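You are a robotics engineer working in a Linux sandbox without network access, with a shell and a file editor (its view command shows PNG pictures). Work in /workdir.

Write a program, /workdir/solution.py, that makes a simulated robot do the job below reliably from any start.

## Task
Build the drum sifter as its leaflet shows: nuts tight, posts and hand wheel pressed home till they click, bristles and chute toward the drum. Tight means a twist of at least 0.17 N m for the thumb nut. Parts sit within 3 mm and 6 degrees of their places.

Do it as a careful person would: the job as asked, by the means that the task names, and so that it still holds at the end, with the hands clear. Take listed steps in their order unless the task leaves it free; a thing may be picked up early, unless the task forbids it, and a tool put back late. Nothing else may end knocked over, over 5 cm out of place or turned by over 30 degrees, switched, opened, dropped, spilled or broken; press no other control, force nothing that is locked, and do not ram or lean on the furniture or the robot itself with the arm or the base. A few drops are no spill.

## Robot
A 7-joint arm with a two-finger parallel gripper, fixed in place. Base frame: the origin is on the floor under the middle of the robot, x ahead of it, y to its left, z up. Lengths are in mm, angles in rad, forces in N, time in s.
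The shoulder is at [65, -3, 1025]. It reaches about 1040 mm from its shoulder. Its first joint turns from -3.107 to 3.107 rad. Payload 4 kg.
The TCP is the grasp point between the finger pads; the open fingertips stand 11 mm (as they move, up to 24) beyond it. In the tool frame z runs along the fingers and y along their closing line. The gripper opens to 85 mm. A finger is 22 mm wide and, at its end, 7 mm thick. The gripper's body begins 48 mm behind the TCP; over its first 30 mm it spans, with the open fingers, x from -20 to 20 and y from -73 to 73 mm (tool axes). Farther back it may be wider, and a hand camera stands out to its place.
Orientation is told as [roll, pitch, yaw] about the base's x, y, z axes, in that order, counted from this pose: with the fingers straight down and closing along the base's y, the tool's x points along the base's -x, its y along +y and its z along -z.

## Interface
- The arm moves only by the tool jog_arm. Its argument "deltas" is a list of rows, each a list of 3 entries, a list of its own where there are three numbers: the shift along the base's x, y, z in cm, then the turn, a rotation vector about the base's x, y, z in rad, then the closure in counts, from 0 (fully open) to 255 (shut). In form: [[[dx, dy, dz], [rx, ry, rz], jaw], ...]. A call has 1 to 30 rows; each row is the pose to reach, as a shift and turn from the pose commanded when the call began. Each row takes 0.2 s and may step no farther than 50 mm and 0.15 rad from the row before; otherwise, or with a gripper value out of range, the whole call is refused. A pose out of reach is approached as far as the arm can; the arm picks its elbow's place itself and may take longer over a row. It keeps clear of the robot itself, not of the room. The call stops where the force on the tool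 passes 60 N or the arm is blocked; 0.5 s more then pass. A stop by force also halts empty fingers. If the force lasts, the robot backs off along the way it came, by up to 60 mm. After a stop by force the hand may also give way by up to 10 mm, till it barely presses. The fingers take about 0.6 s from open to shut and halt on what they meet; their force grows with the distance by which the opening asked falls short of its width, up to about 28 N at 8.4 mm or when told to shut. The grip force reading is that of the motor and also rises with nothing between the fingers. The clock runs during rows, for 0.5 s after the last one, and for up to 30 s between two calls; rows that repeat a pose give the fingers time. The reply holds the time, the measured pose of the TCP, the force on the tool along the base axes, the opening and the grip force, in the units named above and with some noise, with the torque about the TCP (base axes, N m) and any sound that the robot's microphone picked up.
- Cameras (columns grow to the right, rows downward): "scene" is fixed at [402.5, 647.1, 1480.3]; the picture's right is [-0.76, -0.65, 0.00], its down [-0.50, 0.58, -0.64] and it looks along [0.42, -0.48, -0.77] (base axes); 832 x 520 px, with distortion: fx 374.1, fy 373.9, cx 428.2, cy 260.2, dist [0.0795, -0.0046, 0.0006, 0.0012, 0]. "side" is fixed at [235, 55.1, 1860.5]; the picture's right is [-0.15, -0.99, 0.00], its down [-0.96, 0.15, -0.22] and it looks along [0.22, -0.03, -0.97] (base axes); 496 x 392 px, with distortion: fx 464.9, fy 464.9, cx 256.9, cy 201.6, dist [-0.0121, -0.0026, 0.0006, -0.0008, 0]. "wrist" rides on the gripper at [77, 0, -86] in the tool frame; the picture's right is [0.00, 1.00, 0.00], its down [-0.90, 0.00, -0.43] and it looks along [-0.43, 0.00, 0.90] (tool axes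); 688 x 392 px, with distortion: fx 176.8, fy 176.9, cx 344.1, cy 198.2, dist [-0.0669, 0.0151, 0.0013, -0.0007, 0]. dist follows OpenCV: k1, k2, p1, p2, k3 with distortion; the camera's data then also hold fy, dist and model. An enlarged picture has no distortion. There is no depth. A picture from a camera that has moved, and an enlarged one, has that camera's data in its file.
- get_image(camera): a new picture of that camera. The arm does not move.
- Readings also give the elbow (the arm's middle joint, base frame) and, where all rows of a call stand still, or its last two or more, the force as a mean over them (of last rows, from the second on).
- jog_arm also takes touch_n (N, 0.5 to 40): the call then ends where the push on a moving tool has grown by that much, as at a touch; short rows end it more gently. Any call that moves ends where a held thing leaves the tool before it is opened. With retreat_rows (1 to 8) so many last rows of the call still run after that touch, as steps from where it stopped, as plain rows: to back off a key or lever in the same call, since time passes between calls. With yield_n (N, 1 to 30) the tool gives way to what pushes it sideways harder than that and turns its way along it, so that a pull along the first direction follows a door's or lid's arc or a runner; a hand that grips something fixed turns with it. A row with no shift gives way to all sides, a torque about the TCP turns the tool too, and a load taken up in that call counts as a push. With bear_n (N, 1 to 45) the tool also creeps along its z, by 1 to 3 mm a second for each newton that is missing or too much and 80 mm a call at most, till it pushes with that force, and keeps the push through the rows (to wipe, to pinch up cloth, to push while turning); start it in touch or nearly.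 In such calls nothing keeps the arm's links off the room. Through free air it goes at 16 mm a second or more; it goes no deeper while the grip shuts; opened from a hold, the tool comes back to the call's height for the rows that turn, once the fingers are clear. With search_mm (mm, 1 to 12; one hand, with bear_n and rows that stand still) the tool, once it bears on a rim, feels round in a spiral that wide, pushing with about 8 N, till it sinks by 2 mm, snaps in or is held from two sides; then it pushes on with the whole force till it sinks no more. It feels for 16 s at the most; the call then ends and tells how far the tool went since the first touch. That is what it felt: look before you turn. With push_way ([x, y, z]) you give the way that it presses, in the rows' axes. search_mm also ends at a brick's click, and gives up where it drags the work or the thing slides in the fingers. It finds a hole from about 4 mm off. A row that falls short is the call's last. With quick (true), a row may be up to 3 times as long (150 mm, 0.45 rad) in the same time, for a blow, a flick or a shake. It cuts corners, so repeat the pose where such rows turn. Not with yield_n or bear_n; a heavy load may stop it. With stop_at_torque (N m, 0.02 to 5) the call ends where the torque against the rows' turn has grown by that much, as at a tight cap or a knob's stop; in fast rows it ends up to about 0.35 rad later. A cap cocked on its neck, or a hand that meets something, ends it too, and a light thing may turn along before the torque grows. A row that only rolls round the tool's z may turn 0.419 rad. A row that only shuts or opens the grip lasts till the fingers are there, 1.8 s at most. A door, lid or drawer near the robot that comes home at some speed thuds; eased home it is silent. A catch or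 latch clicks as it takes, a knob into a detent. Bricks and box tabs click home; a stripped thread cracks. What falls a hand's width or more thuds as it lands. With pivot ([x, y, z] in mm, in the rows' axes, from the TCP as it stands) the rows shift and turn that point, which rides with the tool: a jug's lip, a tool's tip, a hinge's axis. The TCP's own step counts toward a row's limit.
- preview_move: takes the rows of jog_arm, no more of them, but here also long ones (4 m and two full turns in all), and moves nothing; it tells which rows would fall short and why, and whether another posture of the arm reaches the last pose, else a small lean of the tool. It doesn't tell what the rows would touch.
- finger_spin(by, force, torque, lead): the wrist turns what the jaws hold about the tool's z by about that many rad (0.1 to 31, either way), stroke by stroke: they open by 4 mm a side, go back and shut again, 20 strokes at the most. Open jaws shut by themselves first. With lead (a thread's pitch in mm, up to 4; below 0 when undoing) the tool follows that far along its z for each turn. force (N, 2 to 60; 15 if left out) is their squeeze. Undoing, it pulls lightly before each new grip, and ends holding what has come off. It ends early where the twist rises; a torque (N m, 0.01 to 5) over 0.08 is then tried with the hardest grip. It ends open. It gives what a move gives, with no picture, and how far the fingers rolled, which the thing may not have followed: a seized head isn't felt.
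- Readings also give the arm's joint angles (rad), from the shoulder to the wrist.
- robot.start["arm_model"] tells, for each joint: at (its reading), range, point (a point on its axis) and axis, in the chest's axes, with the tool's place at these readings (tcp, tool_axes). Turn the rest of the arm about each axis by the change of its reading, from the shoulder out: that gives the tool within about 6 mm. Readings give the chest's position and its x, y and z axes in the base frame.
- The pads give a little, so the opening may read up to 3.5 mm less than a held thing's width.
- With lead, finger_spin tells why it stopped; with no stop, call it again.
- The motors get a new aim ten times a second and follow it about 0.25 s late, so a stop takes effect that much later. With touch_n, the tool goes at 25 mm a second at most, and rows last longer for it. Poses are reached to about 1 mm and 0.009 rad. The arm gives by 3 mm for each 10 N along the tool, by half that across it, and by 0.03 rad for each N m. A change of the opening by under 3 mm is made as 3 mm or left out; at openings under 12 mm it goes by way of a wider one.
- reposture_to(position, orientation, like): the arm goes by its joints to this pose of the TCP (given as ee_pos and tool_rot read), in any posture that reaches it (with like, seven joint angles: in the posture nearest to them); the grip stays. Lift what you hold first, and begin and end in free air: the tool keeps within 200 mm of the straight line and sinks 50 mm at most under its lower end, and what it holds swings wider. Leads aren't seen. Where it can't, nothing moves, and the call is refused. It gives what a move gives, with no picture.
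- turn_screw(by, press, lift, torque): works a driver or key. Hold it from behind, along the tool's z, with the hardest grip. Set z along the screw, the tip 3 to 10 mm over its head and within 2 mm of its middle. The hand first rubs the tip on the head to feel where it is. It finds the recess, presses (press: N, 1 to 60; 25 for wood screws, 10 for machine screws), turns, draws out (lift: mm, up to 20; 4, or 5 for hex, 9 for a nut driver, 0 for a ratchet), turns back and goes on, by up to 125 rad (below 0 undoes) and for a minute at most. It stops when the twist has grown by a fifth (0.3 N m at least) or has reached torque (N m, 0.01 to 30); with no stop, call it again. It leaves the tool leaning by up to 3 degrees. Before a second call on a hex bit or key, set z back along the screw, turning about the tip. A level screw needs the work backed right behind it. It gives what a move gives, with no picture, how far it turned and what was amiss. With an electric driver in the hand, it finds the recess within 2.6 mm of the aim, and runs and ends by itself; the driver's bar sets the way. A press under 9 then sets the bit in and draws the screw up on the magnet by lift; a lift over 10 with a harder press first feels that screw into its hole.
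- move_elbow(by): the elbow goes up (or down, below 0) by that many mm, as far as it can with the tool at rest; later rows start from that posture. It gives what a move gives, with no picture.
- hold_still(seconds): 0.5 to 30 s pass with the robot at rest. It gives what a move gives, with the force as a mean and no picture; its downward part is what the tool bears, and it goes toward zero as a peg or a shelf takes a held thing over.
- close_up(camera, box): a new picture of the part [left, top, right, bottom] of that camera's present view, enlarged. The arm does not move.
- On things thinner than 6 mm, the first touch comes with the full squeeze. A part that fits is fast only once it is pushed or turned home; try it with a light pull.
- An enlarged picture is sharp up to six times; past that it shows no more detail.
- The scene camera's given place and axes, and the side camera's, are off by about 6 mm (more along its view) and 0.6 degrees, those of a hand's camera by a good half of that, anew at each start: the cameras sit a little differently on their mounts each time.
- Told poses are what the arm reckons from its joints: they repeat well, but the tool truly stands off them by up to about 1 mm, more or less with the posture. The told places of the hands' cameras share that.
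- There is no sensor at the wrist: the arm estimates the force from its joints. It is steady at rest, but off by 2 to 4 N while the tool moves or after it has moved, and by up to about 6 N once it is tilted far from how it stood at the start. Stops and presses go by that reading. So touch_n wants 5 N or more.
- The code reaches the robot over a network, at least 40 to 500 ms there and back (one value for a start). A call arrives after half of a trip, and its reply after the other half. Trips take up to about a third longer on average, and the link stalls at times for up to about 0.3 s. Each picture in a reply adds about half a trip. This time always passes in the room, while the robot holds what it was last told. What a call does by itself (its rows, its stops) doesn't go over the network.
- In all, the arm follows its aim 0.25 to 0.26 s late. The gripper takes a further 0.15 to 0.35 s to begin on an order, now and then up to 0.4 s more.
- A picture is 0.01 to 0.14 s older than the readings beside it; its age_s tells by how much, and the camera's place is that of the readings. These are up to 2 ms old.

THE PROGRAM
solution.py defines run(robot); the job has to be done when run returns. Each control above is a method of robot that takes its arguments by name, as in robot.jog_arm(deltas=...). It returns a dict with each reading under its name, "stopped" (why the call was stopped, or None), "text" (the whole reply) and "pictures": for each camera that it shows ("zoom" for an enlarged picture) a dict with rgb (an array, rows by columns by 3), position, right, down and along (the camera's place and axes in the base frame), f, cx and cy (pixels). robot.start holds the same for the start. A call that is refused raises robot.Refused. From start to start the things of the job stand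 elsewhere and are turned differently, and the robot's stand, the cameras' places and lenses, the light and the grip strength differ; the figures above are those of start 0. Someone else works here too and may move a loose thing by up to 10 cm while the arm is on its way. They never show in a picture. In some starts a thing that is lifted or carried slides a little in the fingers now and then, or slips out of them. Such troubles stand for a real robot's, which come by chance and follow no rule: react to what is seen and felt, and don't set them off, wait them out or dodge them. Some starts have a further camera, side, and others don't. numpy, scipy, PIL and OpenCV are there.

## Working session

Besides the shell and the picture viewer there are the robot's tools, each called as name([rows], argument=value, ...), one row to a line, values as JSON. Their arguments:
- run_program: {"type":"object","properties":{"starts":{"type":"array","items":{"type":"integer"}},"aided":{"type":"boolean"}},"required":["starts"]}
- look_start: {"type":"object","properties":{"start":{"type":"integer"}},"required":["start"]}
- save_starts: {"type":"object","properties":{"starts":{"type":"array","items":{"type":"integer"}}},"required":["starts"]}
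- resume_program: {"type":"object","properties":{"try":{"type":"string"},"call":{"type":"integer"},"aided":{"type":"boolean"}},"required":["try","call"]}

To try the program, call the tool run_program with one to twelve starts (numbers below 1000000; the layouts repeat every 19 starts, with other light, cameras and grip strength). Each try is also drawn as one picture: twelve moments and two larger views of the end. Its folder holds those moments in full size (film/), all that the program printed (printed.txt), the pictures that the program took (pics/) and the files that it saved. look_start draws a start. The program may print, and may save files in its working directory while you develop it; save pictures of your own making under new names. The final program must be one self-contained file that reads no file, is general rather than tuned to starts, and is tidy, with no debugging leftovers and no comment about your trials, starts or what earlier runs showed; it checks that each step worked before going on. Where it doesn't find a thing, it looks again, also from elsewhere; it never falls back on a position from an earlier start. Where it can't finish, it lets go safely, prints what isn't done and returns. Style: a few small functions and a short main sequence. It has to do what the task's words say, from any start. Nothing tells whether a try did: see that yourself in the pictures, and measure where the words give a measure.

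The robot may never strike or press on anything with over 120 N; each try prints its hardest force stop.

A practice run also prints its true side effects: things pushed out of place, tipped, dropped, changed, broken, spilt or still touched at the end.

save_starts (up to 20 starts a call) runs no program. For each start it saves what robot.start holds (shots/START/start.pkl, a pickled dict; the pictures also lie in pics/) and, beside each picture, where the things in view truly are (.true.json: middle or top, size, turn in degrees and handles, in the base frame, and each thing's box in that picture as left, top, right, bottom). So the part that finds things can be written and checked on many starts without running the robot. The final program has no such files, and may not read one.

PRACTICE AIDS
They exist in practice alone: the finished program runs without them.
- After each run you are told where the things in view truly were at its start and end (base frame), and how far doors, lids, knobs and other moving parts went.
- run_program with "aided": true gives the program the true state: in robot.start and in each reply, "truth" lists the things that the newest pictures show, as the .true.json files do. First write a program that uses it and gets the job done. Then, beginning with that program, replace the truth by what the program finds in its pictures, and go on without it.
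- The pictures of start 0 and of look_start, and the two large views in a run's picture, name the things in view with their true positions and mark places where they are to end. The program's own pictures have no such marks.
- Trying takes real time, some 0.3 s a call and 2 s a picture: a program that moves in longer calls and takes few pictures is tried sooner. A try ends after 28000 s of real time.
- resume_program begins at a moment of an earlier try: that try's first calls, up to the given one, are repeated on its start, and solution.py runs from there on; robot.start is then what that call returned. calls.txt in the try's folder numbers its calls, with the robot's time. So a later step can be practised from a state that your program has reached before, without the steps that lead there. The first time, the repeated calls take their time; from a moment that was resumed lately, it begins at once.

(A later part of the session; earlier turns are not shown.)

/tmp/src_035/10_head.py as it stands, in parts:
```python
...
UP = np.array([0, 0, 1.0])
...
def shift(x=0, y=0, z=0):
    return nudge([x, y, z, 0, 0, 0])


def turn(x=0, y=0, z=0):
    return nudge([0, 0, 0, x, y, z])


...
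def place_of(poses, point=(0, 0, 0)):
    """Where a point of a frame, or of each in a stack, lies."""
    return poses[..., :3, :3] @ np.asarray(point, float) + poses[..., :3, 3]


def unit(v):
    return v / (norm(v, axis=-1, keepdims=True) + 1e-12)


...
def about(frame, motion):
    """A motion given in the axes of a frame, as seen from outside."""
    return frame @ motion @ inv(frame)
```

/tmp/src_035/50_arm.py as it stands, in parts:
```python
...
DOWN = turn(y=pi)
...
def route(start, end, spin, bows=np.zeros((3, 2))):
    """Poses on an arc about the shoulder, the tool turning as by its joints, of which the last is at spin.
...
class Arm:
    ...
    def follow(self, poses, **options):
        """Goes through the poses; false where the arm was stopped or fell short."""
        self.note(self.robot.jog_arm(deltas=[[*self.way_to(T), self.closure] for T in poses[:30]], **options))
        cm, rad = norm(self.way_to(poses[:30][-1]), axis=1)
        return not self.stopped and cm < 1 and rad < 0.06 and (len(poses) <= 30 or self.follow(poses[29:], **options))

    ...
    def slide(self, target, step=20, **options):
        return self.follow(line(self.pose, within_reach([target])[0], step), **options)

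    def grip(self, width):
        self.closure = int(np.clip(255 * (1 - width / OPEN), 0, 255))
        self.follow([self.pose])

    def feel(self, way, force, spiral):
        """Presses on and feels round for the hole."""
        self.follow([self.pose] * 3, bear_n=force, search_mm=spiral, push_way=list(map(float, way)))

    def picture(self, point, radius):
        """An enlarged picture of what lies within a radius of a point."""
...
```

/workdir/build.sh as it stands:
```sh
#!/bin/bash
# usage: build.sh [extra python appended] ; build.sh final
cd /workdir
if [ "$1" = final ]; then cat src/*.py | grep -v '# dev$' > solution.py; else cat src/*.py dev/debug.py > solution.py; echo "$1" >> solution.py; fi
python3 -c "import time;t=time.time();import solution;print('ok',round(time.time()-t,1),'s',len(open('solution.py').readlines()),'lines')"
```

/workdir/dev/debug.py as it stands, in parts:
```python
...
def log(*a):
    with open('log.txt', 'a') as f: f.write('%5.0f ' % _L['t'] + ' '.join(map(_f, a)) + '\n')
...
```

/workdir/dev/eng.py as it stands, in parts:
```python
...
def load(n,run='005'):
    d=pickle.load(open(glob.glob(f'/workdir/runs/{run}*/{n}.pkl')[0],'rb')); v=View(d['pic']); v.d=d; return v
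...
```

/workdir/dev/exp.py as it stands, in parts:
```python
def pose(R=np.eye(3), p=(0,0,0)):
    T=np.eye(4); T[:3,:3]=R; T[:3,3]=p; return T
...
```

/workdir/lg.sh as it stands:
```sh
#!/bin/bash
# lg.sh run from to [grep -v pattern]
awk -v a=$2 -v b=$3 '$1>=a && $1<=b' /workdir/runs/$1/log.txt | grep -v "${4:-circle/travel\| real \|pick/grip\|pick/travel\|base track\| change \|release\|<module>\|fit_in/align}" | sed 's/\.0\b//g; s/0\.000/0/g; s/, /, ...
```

View /workdir/pics/a.png

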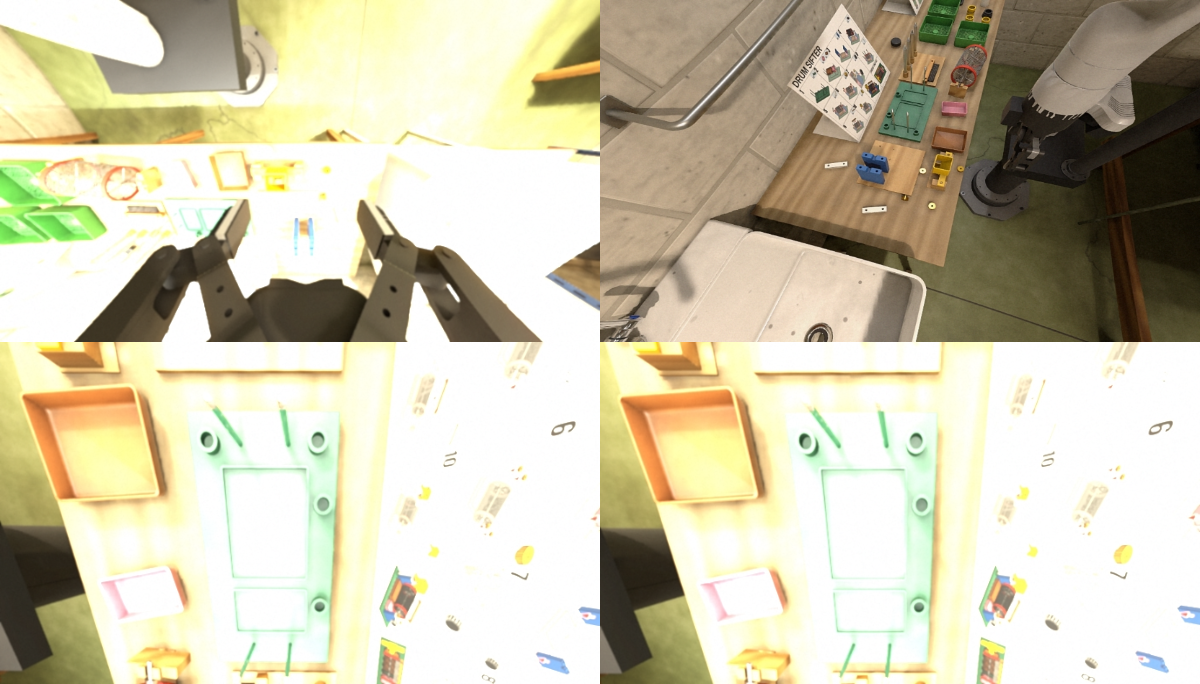

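```bash
cd /workdir && ./lg.sh 036_start305 1600 1682 xxxx 250; ls runs/036_start305/film; cat dev/sh.py
```

```text
 1600   . fit_in/align [525.6,-0.8,867.4] F [3.6,-1,-0.9] w 47.2 q [0.8,-1,1.4,-0.5] 
 1604   . lay/advance [526.1,31,868.1] F [3.2,-5.7,-0.8] w 47.2 q [0.8,-1,1.4,-0.6] heard: snap
 1604 short -1.04
 1605   . handle/fit_in [526.2,30.9,868.1] F [2.8,-5,-0.4] w 47.2 q [0.8,-1,1.4,-0.6] 
 1606   . release/grip [526.1,31,868.2] F [3.9,-1.5,-1.9] w 55.1 q [0.8,-1,1.4,-0.6] 
 1608   . handle/release [526.2,17,913.8] F [4,-0.1,0.1] w 55.1 q [0.8,-0.9,1.4,-0.7] 
 1608 ==== PART post <-120 60 18 | 0 0 0>
 1608 real 1683 cpu 205 MB 502
 1610   . straighten/raise_elbow [526.5,17.3,913.8] F [5,-1.2,-0.7] w 55.1 q [0.3,-0.7,1.2,-0.9] out of reach,approached as far as the arm can: row 1
 1613   . _dropping/travel [538.7,-86.5,928.4] F [3.5,-1,1] w 55.1 q [0.3,-0.2,1.1,-0.5] 
 1618   . _dropping/travel [588.1,-174.7,918.5] F [2.4,-0.6,1] w 55.1 q [0.4,-0.9,1.1,-1.2] 
 1618 found post 115 [0.43,0.46,0] <606.6 -154.8 749.6 | 0 -0 -0.859> moved [-0.3,0.3,-0.3] pics [111,112]
 1618 offset post 471 -8.58 0
 1618 plan 2 skew 0 w 14 gc 0 lean [0,0] q [[0,1.1,-1.2,1.3],[0,1.2,0.3,1.1]]
 1621   . pick/grip [588.1,-174.6,918.7] F [2.4,-0.6,1.1] w 26.1 q [0.4,-0.9,1.1,-1.2] 
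 1622   . straighten/raise_elbow [588.1,-174.7,918.8] F [4.3,-1.5,0.6] w 26.1 q [0.3,-0.8,1.1,-1.3] out of reach,approached as far as the arm can: row 1
 1629   . _dropping/travel [606.4,-155,949.1] F [4.1,-1.9,2.7] w 26.1 q [-0.3,0.2,1.3,1.1] 
 1630   . _dropping/travel [606.1,-154.4,948.9] F [4.1,-1.8,2.8] w 26.1 q [-0.3,0.2,1.3,1.1] 
 1630 found post hover [0.81] <607.3 -155.5 749.4 | 0 0 -2.168> moved [0.7,-0.6,-0.2] pics [113]
 1633   . handle/pick [607.5,-155.5,889.3] F [3.7,-3.6,-1.5] w 26.1 q [-0.2,0.2,1.1,1.1] 
 1635   . handle/pick [607.8,-155.2,863.5] F [3.8,-4.4,1.3] w 26.1 q [-0.2,0.2,1.1,1.1] 
 1636   . pick/grip [607.8,-155.2,863.5] F [3.9,-3.2,0.5] w 13.5 q [-0.2,0.2,1.1,1.1] 
 1638   . handle [607.7,-155.9,898.8] F [3.2,-3.3,0] w 13.5 q [-0.2,0.2,1.2,1.1] 
 1638 goal 2.7
 1638 path 29 h [50,50,51,51,66,82,82,74,50,50,89,145,173,173,173] xy [[352,81],[91,-115],[-120,60]]
 1642   . _dropping/travel [408,96.9,929.9] F [3.3,-2.1,0.8] w 0 q [-0.3,0.1,0.9,0.1] stopped in row 16: the held thing left the tool
 1642 LOST post <407.1 95.1 740.3 | -0.010 -0.017 -2.620>
 1644   . release/grip [408,96.9,929.9] F [3.1,-2.5,1.6] w 20.8 q [-0.3,0.1,0.9,0.1] 
 1645   . handle/release [407.6,97.4,980.3] F [1.2,-3.3,0.8] w 20.8 q [-0.3,0.1,1.1,0.2] 
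 1648   . _dropping/travel [344.6,70.7,938.6] F [3.2,-2.9,0] w 20.8 q [-0.3,0.1,1.2,0] 
 1652   . _dropping/travel [337.1,74.6,935.9] F [4,-1.8,-0.4] w 20.8 q [-0.1,-0.7,1.1,0.2] 
 1652 found post 115 [0.39,0.04,0] <471.9 112.6 752.7 | 0 0 -1.190> moved [64.5,16.5,12.5] pics [114,115]
 1655   . _dropping/travel [386.4,84.1,937.4] F [3.7,-2.2,0.3] w 20.8 q [-0.1,-0.6,1,0.2] 
 1660   . _dropping/travel [381.5,106.8,936.2] F [2.6,-3.7,2.9] w 20.8 q [-0.2,0.6,1.2,-0.4] 
 1660 found post 115 [0.44,0.22,0] <413.7 47.3 761.4 | -0.087 0.630 1.252> moved [-28.5,-35.7,-4.2] pics [116,117]
 1664   . _dropping/travel [352.9,70.6,931.8] F [-0.3,-3.6,1] w 20.8 q [-0.2,0.6,1.1,-0.4] 
 1668   . _dropping/travel [358.1,47.9,933] F [4.3,-1.3,-1.8] w 20.8 q [-0.1,-0.6,1.1,0.4] 
 1668 found post 115 [0.25,0.45,0] <413 47.1 761.7 | -0.088 0.635 1.240> moved [-0.2,-0.1,0.1] pics [118,119]
 1668 offset post 276 -9.54 0.599
 1668 plan 9.21 skew 0 w 14 gc 4 lean [20.3,15] q [[-0.2,1.2,-0,1.6],[-0.2,0.8,0.7,1.4]]
 1671   . pick/grip [358,48,932.9] F [4.4,-1.4,-1.7] w 26.1 q [-0.1,-0.6,1.1,0.4] 
 1675   . _dropping/travel [466,104.2,955] F [0.7,-3.6,2] w 26.1 q [-0.1,0.3,1.4,0] 
 1675 found post hover [0.36] <413.6 47.4 761 | -0.700 -0.409 -2.546> moved [0.7,0.2,-0.7] pics [120]
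 1678   . handle/pick [466.5,104.2,908.2] F [3.1,-4.3,2.7] w 26.1 q [-0.1,0.3,1.3,-0] stopped in row 5 TOUCH
 1679   . release/grip [466.5,104.2,908.2] F [3.1,-4.4,2.5] w 26.1 q [-0.1,0.3,1.3,-0] 
 1680   . pick/release [471.7,112.7,956.1] F [3.2,-2.4,1.4] w 26.1 q [-0.1,0.2,1.4,0] 
00_0s.png
01_44s.png
02_103s.png
03_181s.png
04_260s.png
05_380s.png
06_535s.png
07_898s.png
08_1313s.png
09_1580s.png
10_1845s.png
11_2146s.png
import sys,cv2,numpy as np
cols=int(sys.argv[1]); ims=[]
for k in sys.argv[2:]:
    if ':' in k: r,k=k.split(':')
    ims.append(cv2.imread(f'/workdir/runs/{r}/d{int(k):03d}.jpg'))
w=min(688,1500//cols); ims=[cv2.resize(i,(w,w*392//688),interpolation=cv2.INTER_AREA) for i in ims]
while len(ims)%cols: ims.append(ims[0]*0)
cv2.imwrite('/workdir/pics/a.png',np.vstack([np.hstack(ims[i:i+cols]) for i in range(0,len(ims),cols)]))
```

```bash
cd /workdir && python3 dev/sh.py 3 036_start305:111 112 113 114 115 116 118 119 120; cp pics/a.png pics/b.png; python3 - <<'E'
import cv2,numpy as np
a=[cv2.imread(f'/workdir/runs/036_start305/film/{n}.png') for n in ('09_1580s','10_1845s')]
print(a[0].shape)
h,w=a[0].shape[:2]
cv2.imwrite('/workdir/pics/a.png',np.hstack([cv2.resize(i[int(h*.3):int(h*.8),int(w*.42):int(w*.85)],None,fx=2,fy=2,interpolation=cv2.INTER_CUBIC) for i in a]))
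E
```

```text
(400, 640, 3)
```

View /workdir/pics/b.png

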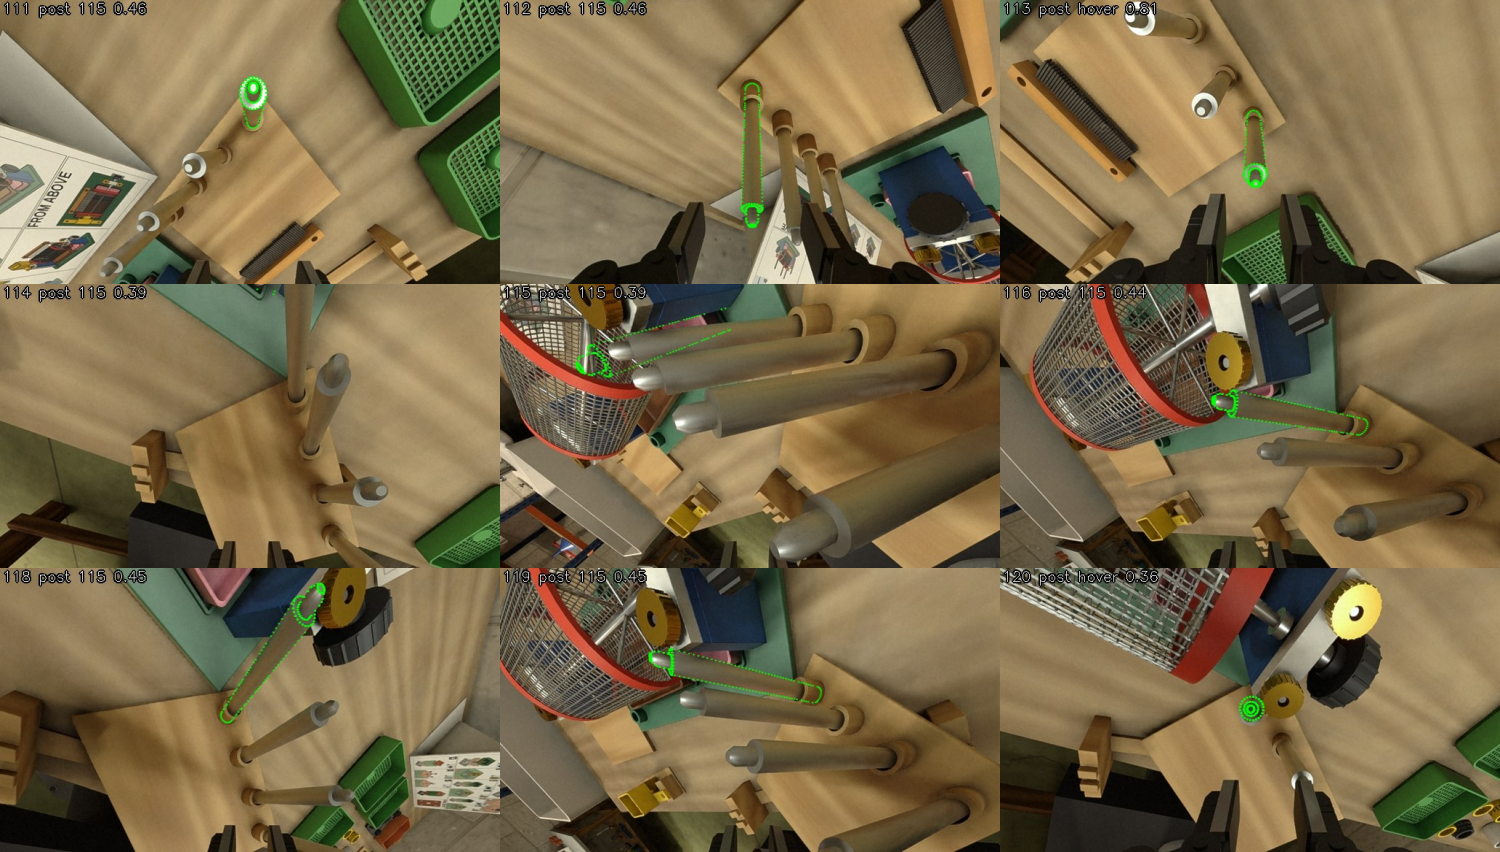

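View /workdir/pics/a.png

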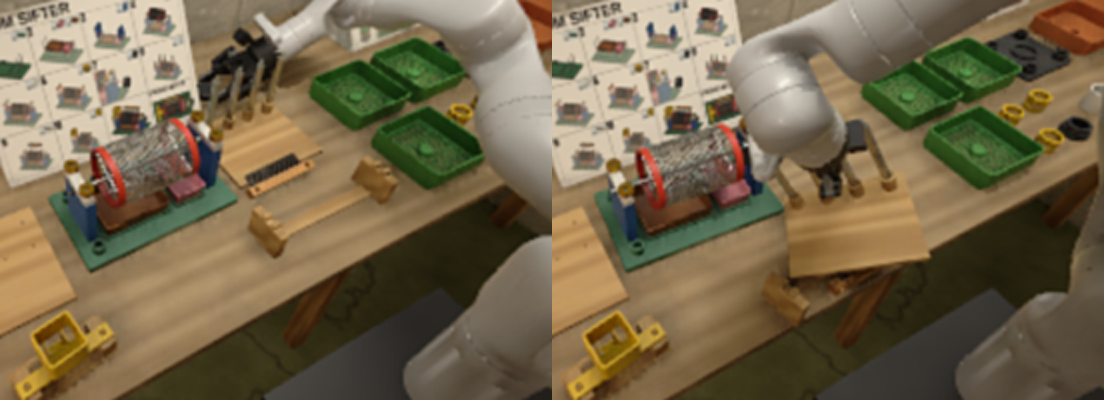

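```bash
cd /workdir && python3 - <<'E'
import glob,re,numpy as np
n=0
for f in sorted(glob.glob('runs/0[23]*_start*/log.txt')):
    if 'runs/034' in f or 'runs/032' in f: continue
    out=[];want=None
    for l in open(f):
        if 'PART' in l: want='post' in l or 'brush' in l
        elif want and re.search(r'found (post|brush) \d',l):
            m=re.search(r'moved \[([^\]]*)\]',l); want=None
            if m: out.append(np.linalg.norm([float(x) for x in m[1].split(',')]))
    if len(out)>1:
        n+=1
        if max(out)>3: print(f.split('/')[1],np.round(out).astype(int))
print(n)
E
python3 - <<'E'
import cv2,numpy as np,glob
fs=sorted(glob.glob('/workdir/runs/035_start305/film/*.png'))[8:]
print(fs)
a=[cv2.imread(f) for f in fs]
h,w=a[0].shape[:2]
ims=[cv2.resize(i[int(h*.3):int(h*.8),int(w*.42):int(w*.85)],None,fx=2,fy=2,interpolation=cv2.INTER_CUBIC) for i in a]
cv2.imwrite('/workdir/pics/a.png',np.vstack([np.hstack(ims[:2]),np.hstack(ims[2:4])]))
E
```

```text
022_start27 [1 2 1 3 2]
026_start102 [ 0  2 23 30  1]
027_start103 [1 1 2 4]
028_start111 [ 57  37  44 108]
028_start112 [106   1   1   1   2]
028_start113 [ 0  0  0  1 71]
030_start64 [3 3 2 3 1]
030_start68 [2 8 2 2 9]
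030_start69 [93  1  1  1]
033_start194 [3 2 2 2 2]
54
['/workdir/runs/035_start305/film/08_1247s.png', '/workdir/runs/035_start305/film/09_1604s.png', '/workdir/runs/035_start305/film/10_1940s.png', '/workdir/runs/035_start305/film/11_2189s.png']
```

View /workdir/pics/a.png

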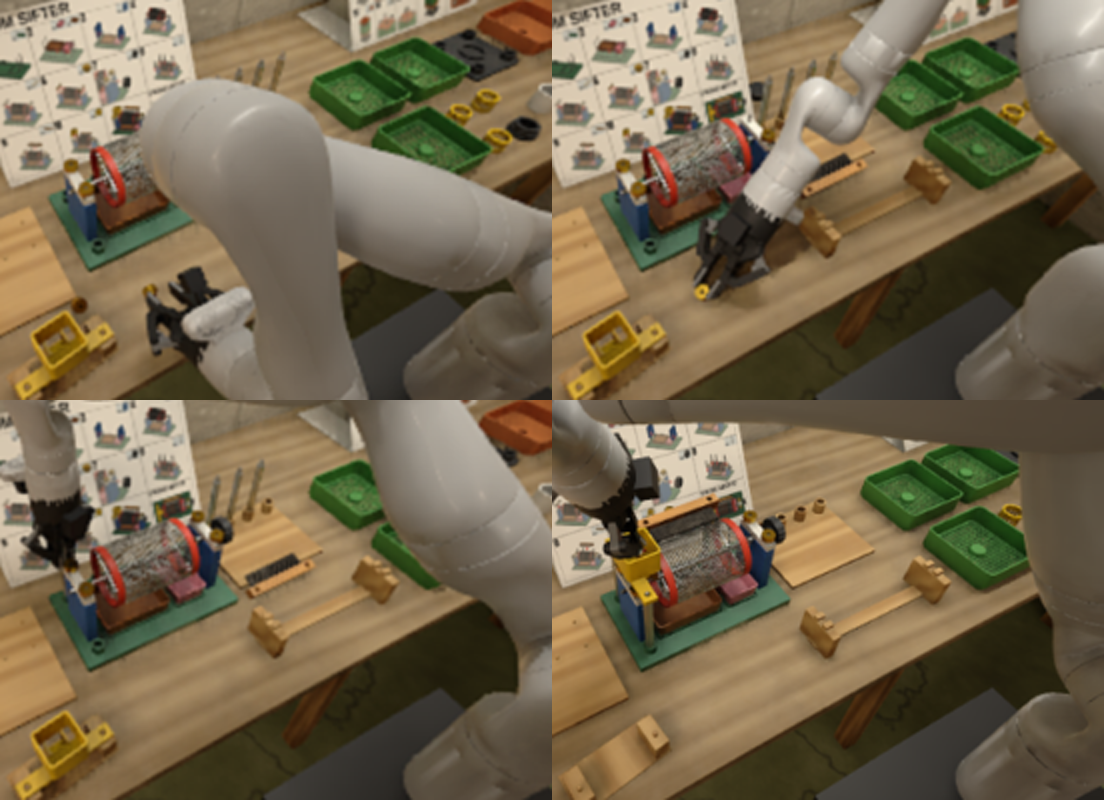

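```bash
cd /workdir && python3 -c "
import json,glob
print(json.load(open(glob.glob('shots/1/pics/*wrist*.true.json')[0]))['things'][-1])"; ./sm.sh 028_start111 026_start102 030_start68 | grep -o "post:.*" | cut -c1-420; cat > dev/tray.py <<'E'
def run(robot):
    arm=Arm(robot)
    def posts():
        r=robot.get_image(camera='scene'); T=[t for t in r['truth'] if 'post' in t['name']]
        if len(T)<2: r=robot.get_image(camera='wrist'); T=[t for t in r['truth'] if 'post' in t['name']]
        return T
    P=[t for t in robot.start['truth'] if 'post' in t['name']]
    a,b=[np.array(t['centre'],float) for t in P[:2]]
    if b[1]>a[1]: a,b=b,a
    arm.slide(shift(z=1000-arm.pose[2,3])@arm.pose,45); arm.grip(26)
    heading=np.arctan2(*(b-a)[1::-1])
    rng=np.random.default_rng(1)
    def up(tool,twist):
        if not twist: return arm.slide(shift(z=35)@arm.pose,8)
        k=np.arange(1,29); ang=0.13*(abs((k+6)%8-4)-2); ax=shift(*place_of(tool))
        arm.follow([shift(z=z)@about(ax,turn(z=t))@arm.pose for z,t in zip(k*0.7,ang)]+[shift(z=z)@arm.pose for z in (27,35)])
    for trial in range(16):
        twist=trial%2
        if not twist: off=np.r_[rng.normal(size=2)*1.0,0]; yaw=rng.uniform(-1.2,1.2)
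        p=a+3*unit(b-a)*50; p[2]=863.5
        tool=shift(*p+off)@turn(z=yaw+pi)@DOWN
        if trial==0: arm.follow(route(arm.pose,shift(z=130)@tool,arm.joints[6])[1:])
        arm.slide(shift(z=60)@tool,30); arm.slide(shift(z=25)@tool,15,touch_n=10); arm.slide(tool,5,touch_n=8); arm.grip(0); here=arm.pose; w=arm.width
        up(tool,twist); T=posts()
        print(trial,'twist' if twist else 'plain',off.round(1),round(yaw,2),w,[(t['centre'],t['tilt']) for t in T],flush=True)
        arm.slide(here,4,touch_n=7)
        if arm.pose[2,3]>here[2,3]+4: arm.feel(-UP,8,3); print('  feel',arm.pose[2,3].round(1))
        arm.grip(26); arm.slide(shift(z=60)@arm.pose,20)
        T=posts()
        if len(T)==2:
            a,b=[np.array(t['centre'],float) for t in T]
            if b[1]>a[1]: a,b=b,a
            if max(t['tilt'] for t in T)>5: print('tilted'); break
E
./build.sh "$(cat dev/tray.py)"
```

```text
{'name': 'metal post', 'centre': [608.0, -55.0, 824.0], 'size': [14.0, 14.0, 150.0], 'yaw': -90.0, 'tilt': 0, 'foot_top_z': [749.0, 899.0]}
post: @ s17 feel s16 feel s14 H4/6 pres s5 snap | 1988 post: @ LOST @ p108 p61 g29 PARK s3 @ p29 s2 snap | 2129 post: @ LOST low0.26 wide0.42 @ p52 H2/2 PARK s5 @ p1020 p70 g34 PARK s3 @ p1020 p48 PARK s3 @ p1020 p41 PARK s4 @ p1020 p42 g27 PARK s3 thud low0.31 wide0.31 low0.27 @ H3/1 s2 snap | 2595 post: low0.21 wide0.28 low0.32 post0.25 low0.29 post0.16 low0.21
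post: @ s2 snap | 1475 post: @ H21/1 LOST @ s2 snap | 1545 post: @ s1 snap | 1584 post: wide0.51 @ s1 snap | 1641 brush: @ trk H3/7 H3/1 pres trk H3/1 trk s13 feel s1 [0.4 -0.4 0.00] | 1700 hopper: wide0.58 @ s1 [1.1 0.7 0.02]
post: @ s1 snap | 948 post: @ LOST @ trk s16 feel s1 snap | 1032 post: @ s1 snap | 1080 post: @ s2 snap | 1129 brush: @ trk trk s1 [0.8 -0.6 0.01] | 1178 hopper: @ s0 [0.2 1.1 0.00]
ok 2.0 s 1634 lines
```

run_program(starts=[305,111,304], aided=true)

```text
start 305: the program ran to its end; ended at 302 s after 167 calls; force stops 0; side effects: none; picture: runs/037_start305/film.png
truly, at the start (base frame, mm): long catch pan middle [360.0, 275.0, 755.0], turned -90.0 degrees; short catch pan middle [371.0, 136.0, 755.0], turned -178.0 degrees; drum stand middle [555.0, 555.0, 799.0], turned -90.0 degrees; axle keeper middle [643.0, 657.0, 746.0], turned -109.0 degrees; drum stand middle [555.0, 505.0, 799.0], turned -90.0 degrees; axle keeper middle [535.0, 647.0, 746.0], turned 139.0 degrees; mesh drum middle [356.0, -77.0, 802.0], turned 180.0 degrees; drum brush middle [457.0, -55.0, 756.0], turned 92.0 degrees; feed hopper middle [330.0, 437.0, 787.0], turned 8.0 degrees; thumb nut middle [396.0, 383.0, 750.0], turned 157.0 degrees; thumb nut middle [423.0, 457.0, 756.0], turned 36.0 degrees; thumb nut middle [737.0, 504.0, 747.0], turned -140.0 degrees; thumb nut middle [486.0, 442.0, 756.0], turned -122.0 degrees; hand wheel middle [715.0, -75.0, 752.0], turned 180.0 degrees; metal post middle [608.0, -5.0, 824.0], turned -90.0 degrees; metal post middle [608.0, -55.0, 824.0], turned -90.0 degrees
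truly, at the end (base frame, mm): long catch pan middle [360.0, 275.0, 755.0], turned -90.0 degrees; short catch pan middle [371.0, 136.0, 755.0], turned -178.0 degrees; drum stand middle [555.0, 555.0, 799.0], turned -90.0 degrees; axle keeper middle [643.0, 657.0, 746.0], turned -109.0 degrees; drum stand middle [555.0, 505.0, 799.0], turned -90.0 degrees; axle keeper middle [535.0, 647.0, 746.0], turned 139.0 degrees; mesh drum middle [356.0, -77.0, 802.0], turned 180.0 degrees; drum brush middle [456.0, -55.0, 755.0], turned 90.0 degrees; feed hopper middle [330.0, 437.0, 787.0], turned 8.0 degrees; thumb nut middle [396.0, 383.0, 750.0], turned 157.0 degrees; thumb nut middle [423.0, 457.0, 756.0], turned 36.0 degrees; thumb nut middle [737.0, 504.0, 747.0], turned -140.0 degrees; thumb nut middle [486.0, 442.0, 756.0], turned -122.0 degrees; hand wheel middle [715.0, -75.0, 752.0], turned 180.0 degrees; metal post middle [608.0, -6.0, 824.0], turned -90.0 degrees; metal post middle [608.0, -56.0, 824.0], turned -90.0 degrees
0 plain [0.3 0.8 0. ] -0.85 13.9 [([608.0, -5.0, 824.0], 0), ([608.0, -55.0, 824.0], 0)]
1 twist [0.3 0.8 0. ] -0.85 13.9 [([608.0, -5.0, 824.0], 0), ([608.0, -55.0, 824.0], 0)]
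2 plain [-1.3  0.9  0. ] -0.18 13.5 [([608.0, -5.0, 824.0], 0), ([608.0, -55.0, 824.0], 0)]
3 twist [-1.3  0.9  0. ] -0.18 13.5 [([608.0, -5.0, 824.0], 0), ([608.0, -55.0, 824.0], 0)]
  feel 897.6
4 plain [-0.5  0.6  0. ] 0.12 13.9 [([608.0, -5.0, 824.0], 0), ([608.0, -55.0, 824.0], 0)]
5 twist [-0.5  0.6  0. ] 0.12 13.9 [([608.0, -5.0, 824.0], 0), ([608.0, -55.0, 824.0], 0)]
6 plain [0.3 0.  0. ] 0.09 13.9 [([608.0, -5.0, 824.0], 0), ([608.0, -55.0, 824.0], 0)]
7 twist [0.3 0.  0. ] 0.09 13.9 [([608.0, -5.0, 824.0], 0), ([608.0, -55.0, 824.0], 0)]
8 plain [-0.7 -0.2  0. ] -0.47 13.9 [([608.0, -5.0, 824.0], 0), ([608.0, -55.0, 824.0], 0)]
9 twist [-0.7 -0.2  0. ] -0.47 13.9 [([608.0, -5.0, 824.0], 0), ([608.0, -55.0, 824.0], 0)]
10 plain [0.6 0.  0. ] -0.23 13.5 [([608.0, -5.0, 824.0], 0), ([608.0, -55.0, 824.0], 0)]
  feel 885.2
11 twist [0.6 0.  0. ] -0.23 13.5 [([608.0, -5.0, 824.0], 0), ([608.0, -55.0, 824.0], 0)]
12 plain [-0.8 -0.3  0. ] 0.6 13.5 [([608.0, -5.0, 824.0], 0), ([608.0, -55.0, 824.0], 0)]
13 twist [-0.8 -0.3  0. ] 0.6 13.5 [([608.0, -5.0, 824.0], 0), ([607.0, -55.0, 824.0], 0)]
  feel 878.7
14 plain [-0.3  1.3  0. ] 1.15 13.9 [([608.0, -6.0, 824.0], 0), ([608.0, -56.0, 824.0], 0)]
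15 twist [-0.3  1.3  0. ] 1.15 13.9 [([608.0, -6.0, 824.0], 0), ([608.0, -56.0, 824.0], 0)]

start 111: the program ran to its end; ended at 290 s after 164 calls; force stops 0; side effects: none; picture: runs/037_start111/film.png
truly, at the start (base frame, mm): long catch pan middle [266.0, 362.0, 755.0], turned -111.0 degrees; short catch pan middle [344.0, 270.0, 755.0], turned -47.0 degrees; drum stand middle [218.0, 716.0, 799.0], turned -43.0 degrees; axle keeper middle [306.0, 620.0, 755.0], turned -135.0 degrees; drum stand middle [254.0, 681.0, 799.0], turned -43.0 degrees; axle keeper middle [215.0, 808.0, 746.0], turned 153.0 degrees; mesh drum middle [486.0, 124.0, 802.0], turned -142.0 degrees; drum brush middle [603.0, 221.0, 758.0], turned 145.0 degrees; feed hopper middle [110.0, 526.0, 787.0], turned 45.0 degrees; thumb nut middle [179.0, 575.0, 756.0], turned -109.0 degrees; thumb nut middle [39.0, 690.0, 747.0], turned -119.0 degrees; thumb nut middle [27.0, 512.0, 747.0], turned -84.0 degrees; thumb nut middle [233.0, 597.0, 756.0], turned 139.0 degrees; hand wheel middle [707.0, 129.0, 752.0], turned 94.0 degrees; metal post middle [646.0, 356.0, 824.0], turned -45.0 degrees; metal post middle [681.0, 320.0, 824.0], turned -45.0 degrees
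truly, at the end (base frame, mm): long catch pan middle [266.0, 362.0, 755.0], turned -111.0 degrees; short catch pan middle [344.0, 270.0, 755.0], turned -47.0 degrees; drum stand middle [218.0, 716.0, 799.0], turned -43.0 degrees; axle keeper middle [306.0, 620.0, 755.0], turned -135.0 degrees; drum stand middle [254.0, 681.0, 799.0], turned -43.0 degrees; axle keeper middle [215.0, 808.0, 746.0], turned 153.0 degrees; mesh drum middle [486.0, 124.0, 802.0], turned -142.0 degrees; drum brush middle [614.0, 219.0, 758.0], turned 146.0 degrees; feed hopper middle [110.0, 526.0, 787.0], turned 45.0 degrees; thumb nut middle [179.0, 575.0, 756.0], turned -109.0 degrees; thumb nut middle [39.0, 690.0, 747.0], turned -119.0 degrees; thumb nut middle [27.0, 512.0, 747.0], turned -84.0 degrees; thumb nut middle [233.0, 597.0, 756.0], turned 139.0 degrees; hand wheel middle [711.0, 127.0, 752.0], turned 89.0 degrees; metal post middle [652.0, 354.0, 824.0], turned -43.0 degrees; metal post middle [688.0, 320.0, 824.0], turned -44.0 degrees
0 plain [0.3 0.8 0. ] -0.85 0.0 [([646.0, 356.0, 824.0], 0), ([681.0, 320.0, 824.0], 0)]
1 twist [0.3 0.8 0. ] -0.85 0.0 [([646.0, 356.0, 824.0], 0), ([681.0, 320.0, 824.0], 0)]
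2 plain [-1.3  0.9  0. ] -0.18 0.0 [([646.0, 356.0, 824.0], 0), ([681.0, 320.0, 824.0], 0)]
3 twist [-1.3  0.9  0. ] -0.18 0.0 [([646.0, 356.0, 824.0], 0), ([681.0, 320.0, 824.0], 0)]
4 plain [-0.5  0.6  0. ] 0.12 0.0 [([646.0, 356.0, 824.0], 0), ([681.0, 320.0, 824.0], 0)]
5 twist [-0.5  0.6  0. ] 0.12 0.0 [([646.0, 356.0, 824.0], 0), ([681.0, 320.0, 824.0], 0)]
6 plain [0.3 0.  0. ] 0.09 0.0 [([646.0, 356.0, 824.0], 0), ([681.0, 320.0, 824.0], 0)]
7 twist [0.3 0.  0. ] 0.09 0.0 [([646.0, 356.0, 824.0], 0), ([681.0, 320.0, 824.0], 0)]
8 plain [-0.7 -0.2  0. ] -0.47 0.0 [([646.0, 356.0, 824.0], 0), ([681.0, 320.0, 824.0], 0)]
9 twist [-0.7 -0.2  0. ] -0.47 0.0 [([646.0, 356.0, 824.0], 0), ([681.0, 320.0, 824.0], 0)]
10 plain [0.6 0.  0. ] -0.23 0.0 [([646.0, 356.0, 824.0], 0), ([681.0, 320.0, 824.0], 0)]
11 twist [0.6 0.  0. ] -0.23 0.0 [([646.0, 356.0, 824.0], 0), ([681.0, 320.0, 824.0], 0)]
12 plain [-0.8 -0.3  0. ] 0.6 0.0 [([646.0, 356.0, 824.0], 0), ([681.0, 320.0, 824.0], 0)]
13 twist [-0.8 -0.3  0. ] 0.6 0.0 [([646.0, 356.0, 824.0], 0), ([681.0, 320.0, 824.0], 0)]
14 plain [-0.3  1.3  0. ] 1.15 0.0 [([646.0, 356.0, 824.0], 0), ([681.0, 320.0, 824.0], 0)]
15 twist [-0.3  1.3  0. ] 1.15 0.0 [([646.0, 356.0, 824.0], 0), ([681.0, 320.0, 824.0], 0)]
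  feel 793.9

start 304: the program ran to its end; ended at 261 s after 164 calls; force stops 0; side effects: none; picture: runs/037_start304/film.png
truly, at the start (base frame, mm): long catch pan middle [416.0, 143.0, 755.0], turned -88.0 degrees; short catch pan middle [380.0, -1.0, 755.0], turned 108.0 degrees; drum stand middle [605.0, 405.0, 799.0], turned -90.0 degrees; axle keeper middle [724.0, 336.0, 746.0], turned 101.0 degrees; drum stand middle [605.0, 355.0, 799.0], turned -90.0 degrees; axle keeper middle [506.0, 329.0, 755.0], turned -12.0 degrees; mesh drum middle [376.0, -233.0, 802.0], turned 176.0 degrees; drum brush middle [552.0, -206.0, 758.0], turned -90.0 degrees; feed hopper middle [405.0, 331.0, 784.0], turned -8.0 degrees; thumb nut middle [430.0, 452.0, 747.0], turned -25.0 degrees; thumb nut middle [509.0, 398.0, 756.0], turned -110.0 degrees; thumb nut middle [730.0, 419.0, 747.0], turned 61.0 degrees; thumb nut middle [767.0, 241.0, 747.0], turned 94.0 degrees; hand wheel middle [563.0, -371.0, 752.0], turned -48.0 degrees; metal post middle [658.0, -155.0, 824.0], turned -90.0 degrees; metal post middle [658.0, -205.0, 824.0], turned -90.0 degrees
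truly, at the end (base frame, mm): long catch pan middle [416.0, 143.0, 755.0], turned -88.0 degrees; short catch pan middle [380.0, -1.0, 755.0], turned 108.0 degrees; drum stand middle [605.0, 405.0, 799.0], turned -90.0 degrees; axle keeper middle [724.0, 336.0, 746.0], turned 101.0 degrees; drum stand middle [605.0, 355.0, 799.0], turned -90.0 degrees; axle keeper middle [506.0, 329.0, 755.0], turned -12.0 degrees; mesh drum middle [376.0, -233.0, 802.0], turned 176.0 degrees; drum brush middle [552.0, -206.0, 758.0], turned -90.0 degrees; feed hopper middle [405.0, 331.0, 784.0], turned -8.0 degrees; thumb nut middle [430.0, 452.0, 747.0], turned -25.0 degrees; thumb nut middle [509.0, 398.0, 756.0], turned -110.0 degrees; thumb nut middle [730.0, 419.0, 747.0], turned 61.0 degrees; thumb nut middle [767.0, 241.0, 747.0], turned 94.0 degrees; hand wheel middle [563.0, -371.0, 752.0], turned -48.0 degrees; metal post middle [658.0, -155.0, 824.0], turned -90.0 degrees; metal post middle [658.0, -205.0, 824.0], turned -90.0 degrees
0 plain [0.3 0.8 0. ] -0.85 14.1 [([658.0, -155.0, 824.0], 0), ([658.0, -205.0, 824.0], 0)]
1 twist [0.3 0.8 0. ] -0.85 14.1 [([658.0, -155.0, 824.0], 0), ([658.0, -205.0, 824.0], 0)]
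2 plain [-1.3  0.9  0. ] -0.18 13.7 [([658.0, -155.0, 824.0], 0), ([658.0, -205.0, 824.0], 0)]
3 twist [-1.3  0.9  0. ] -0.18 13.7 [([658.0, -155.0, 824.0], 0), ([658.0, -205.0, 824.0], 0)]
4 plain [-0.5  0.6  0. ] 0.12 14.1 [([658.0, -155.0, 824.0], 0), ([658.0, -205.0, 824.0], 0)]
5 twist [-0.5  0.6  0. ] 0.12 14.1 [([658.0, -155.0, 824.0], 0), ([658.0, -205.0, 824.0], 0)]
6 plain [0.3 0.  0. ] 0.09 14.1 [([658.0, -155.0, 824.0], 0), ([658.0, -205.0, 824.0], 0)]
7 twist [0.3 0.  0. ] 0.09 14.1 [([658.0, -155.0, 824.0], 0), ([658.0, -205.0, 824.0], 0)]
8 plain [-0.7 -0.2  0. ] -0.47 14.1 [([658.0, -155.0, 824.0], 0), ([658.0, -205.0, 824.0], 0)]
9 twist [-0.7 -0.2  0. ] -0.47 14.1 [([658.0, -155.0, 824.0], 0), ([658.0, -205.0, 824.0], 0)]
10 plain [0.6 0.  0. ] -0.23 13.7 [([658.0, -155.0, 824.0], 0), ([658.0, -205.0, 824.0], 0)]
11 twist [0.6 0.  0. ] -0.23 13.7 [([658.0, -155.0, 824.0], 0), ([658.0, -205.0, 824.0], 0)]
12 plain [-0.8 -0.3  0. ] 0.6 13.7 [([658.0, -155.0, 824.0], 0), ([658.0, -205.0, 824.0], 0)]
13 twist [-0.8 -0.3  0. ] 0.6 13.7 [([658.0, -155.0, 824.0], 0), ([658.0, -205.0, 824.0], 0)]
14 plain [-0.3  1.3  0. ] 1.15 14.1 [([658.0, -155.0, 824.0], 0), ([658.0, -205.0, 824.0], 0)]
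15 twist [-0.3  1.3  0. ] 1.15 14.1 [([658.0, -155.0, 824.0], 0), ([658.0, -205.0, 824.0], 0)]
```

```bash
cd /workdir && cat > dev/tray.py <<'E'
def run(robot):
    arm=Arm(robot)
    def posts():
        r=robot.get_image(camera='scene'); T=[t for t in r['truth'] if 'post' in t['name']]
        if len(T)<2: r=robot.get_image(camera='wrist'); T=[t for t in r['truth'] if 'post' in t['name']]
        return T
    P=[t for t in robot.start['truth'] if 'post' in t['name']]
    a,b=[np.array(t['centre'],float) for t in P[:2]]
    if b[1]>a[1]: a,b=b,a
    arm.slide(shift(z=1000-arm.pose[2,3])@arm.pose,45); arm.grip(26)
    rng=np.random.default_rng(int(a[0]+robot.start['ee_pos'][2]))
    def up(tool,twist):
        if not twist: return arm.slide(shift(z=35)@arm.pose,8)
        k=np.arange(1,29); ang=0.13*(abs((k+6)%8-4)-2); ax=shift(*place_of(tool))
        arm.follow([shift(z=z)@about(ax,turn(z=t))@arm.pose for z,t in zip(k*0.7,ang)]+[shift(z=z)@arm.pose for z in (27,35)])
    for trial in range(20):
        twist=trial%2
        if not twist: off=np.r_[rng.normal(size=2)*.5,0]; yaw=rng.uniform(-1.2,1.2); tilt=(0.012+0.005*(trial//2))*rng.choice([-1,1])
        p=a+3*unit(b-a)*50; p[2]=863.5
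        tool=shift(*p+off)@turn(z=yaw+pi)@DOWN@about(shift(z=10),turn(x=tilt))
        if trial==0: arm.follow(route(arm.pose,shift(z=130)@tool,arm.joints[6])[1:])
        arm.slide(shift(z=60)@tool,30); arm.slide(shift(z=25)@tool,15,touch_n=10); arm.slide(tool,5,touch_n=8); arm.grip(0); here=arm.pose; w=arm.width
        arm.picture(p-[0,0,90],110)
        up(tool,twist); arm.picture(p-[0,0,55],110); T=posts()
        print(trial,'twist' if twist else 'plain',round(tilt,3),round(yaw,2),w,[(t['centre'],t['tilt']) for t in T],flush=True)
        arm.slide(here,4,touch_n=7)
        if arm.pose[2,3]>here[2,3]+4: arm.feel(-UP,8,4); print('  feel',arm.pose[2,3].round(1))
        arm.grip(26); arm.slide(shift(z=60)@arm.pose,20)
        T=posts()
        if len(T)==2:
            a,b=[np.array(t['centre'],float) for t in T]
            if b[1]>a[1]: a,b=b,a
            if max(t['tilt'] for t in T)>5: print('tilted'); break
E
./build.sh "$(cat dev/tray.py)"
```

```text
ok 2.5 s 1634 lines
```

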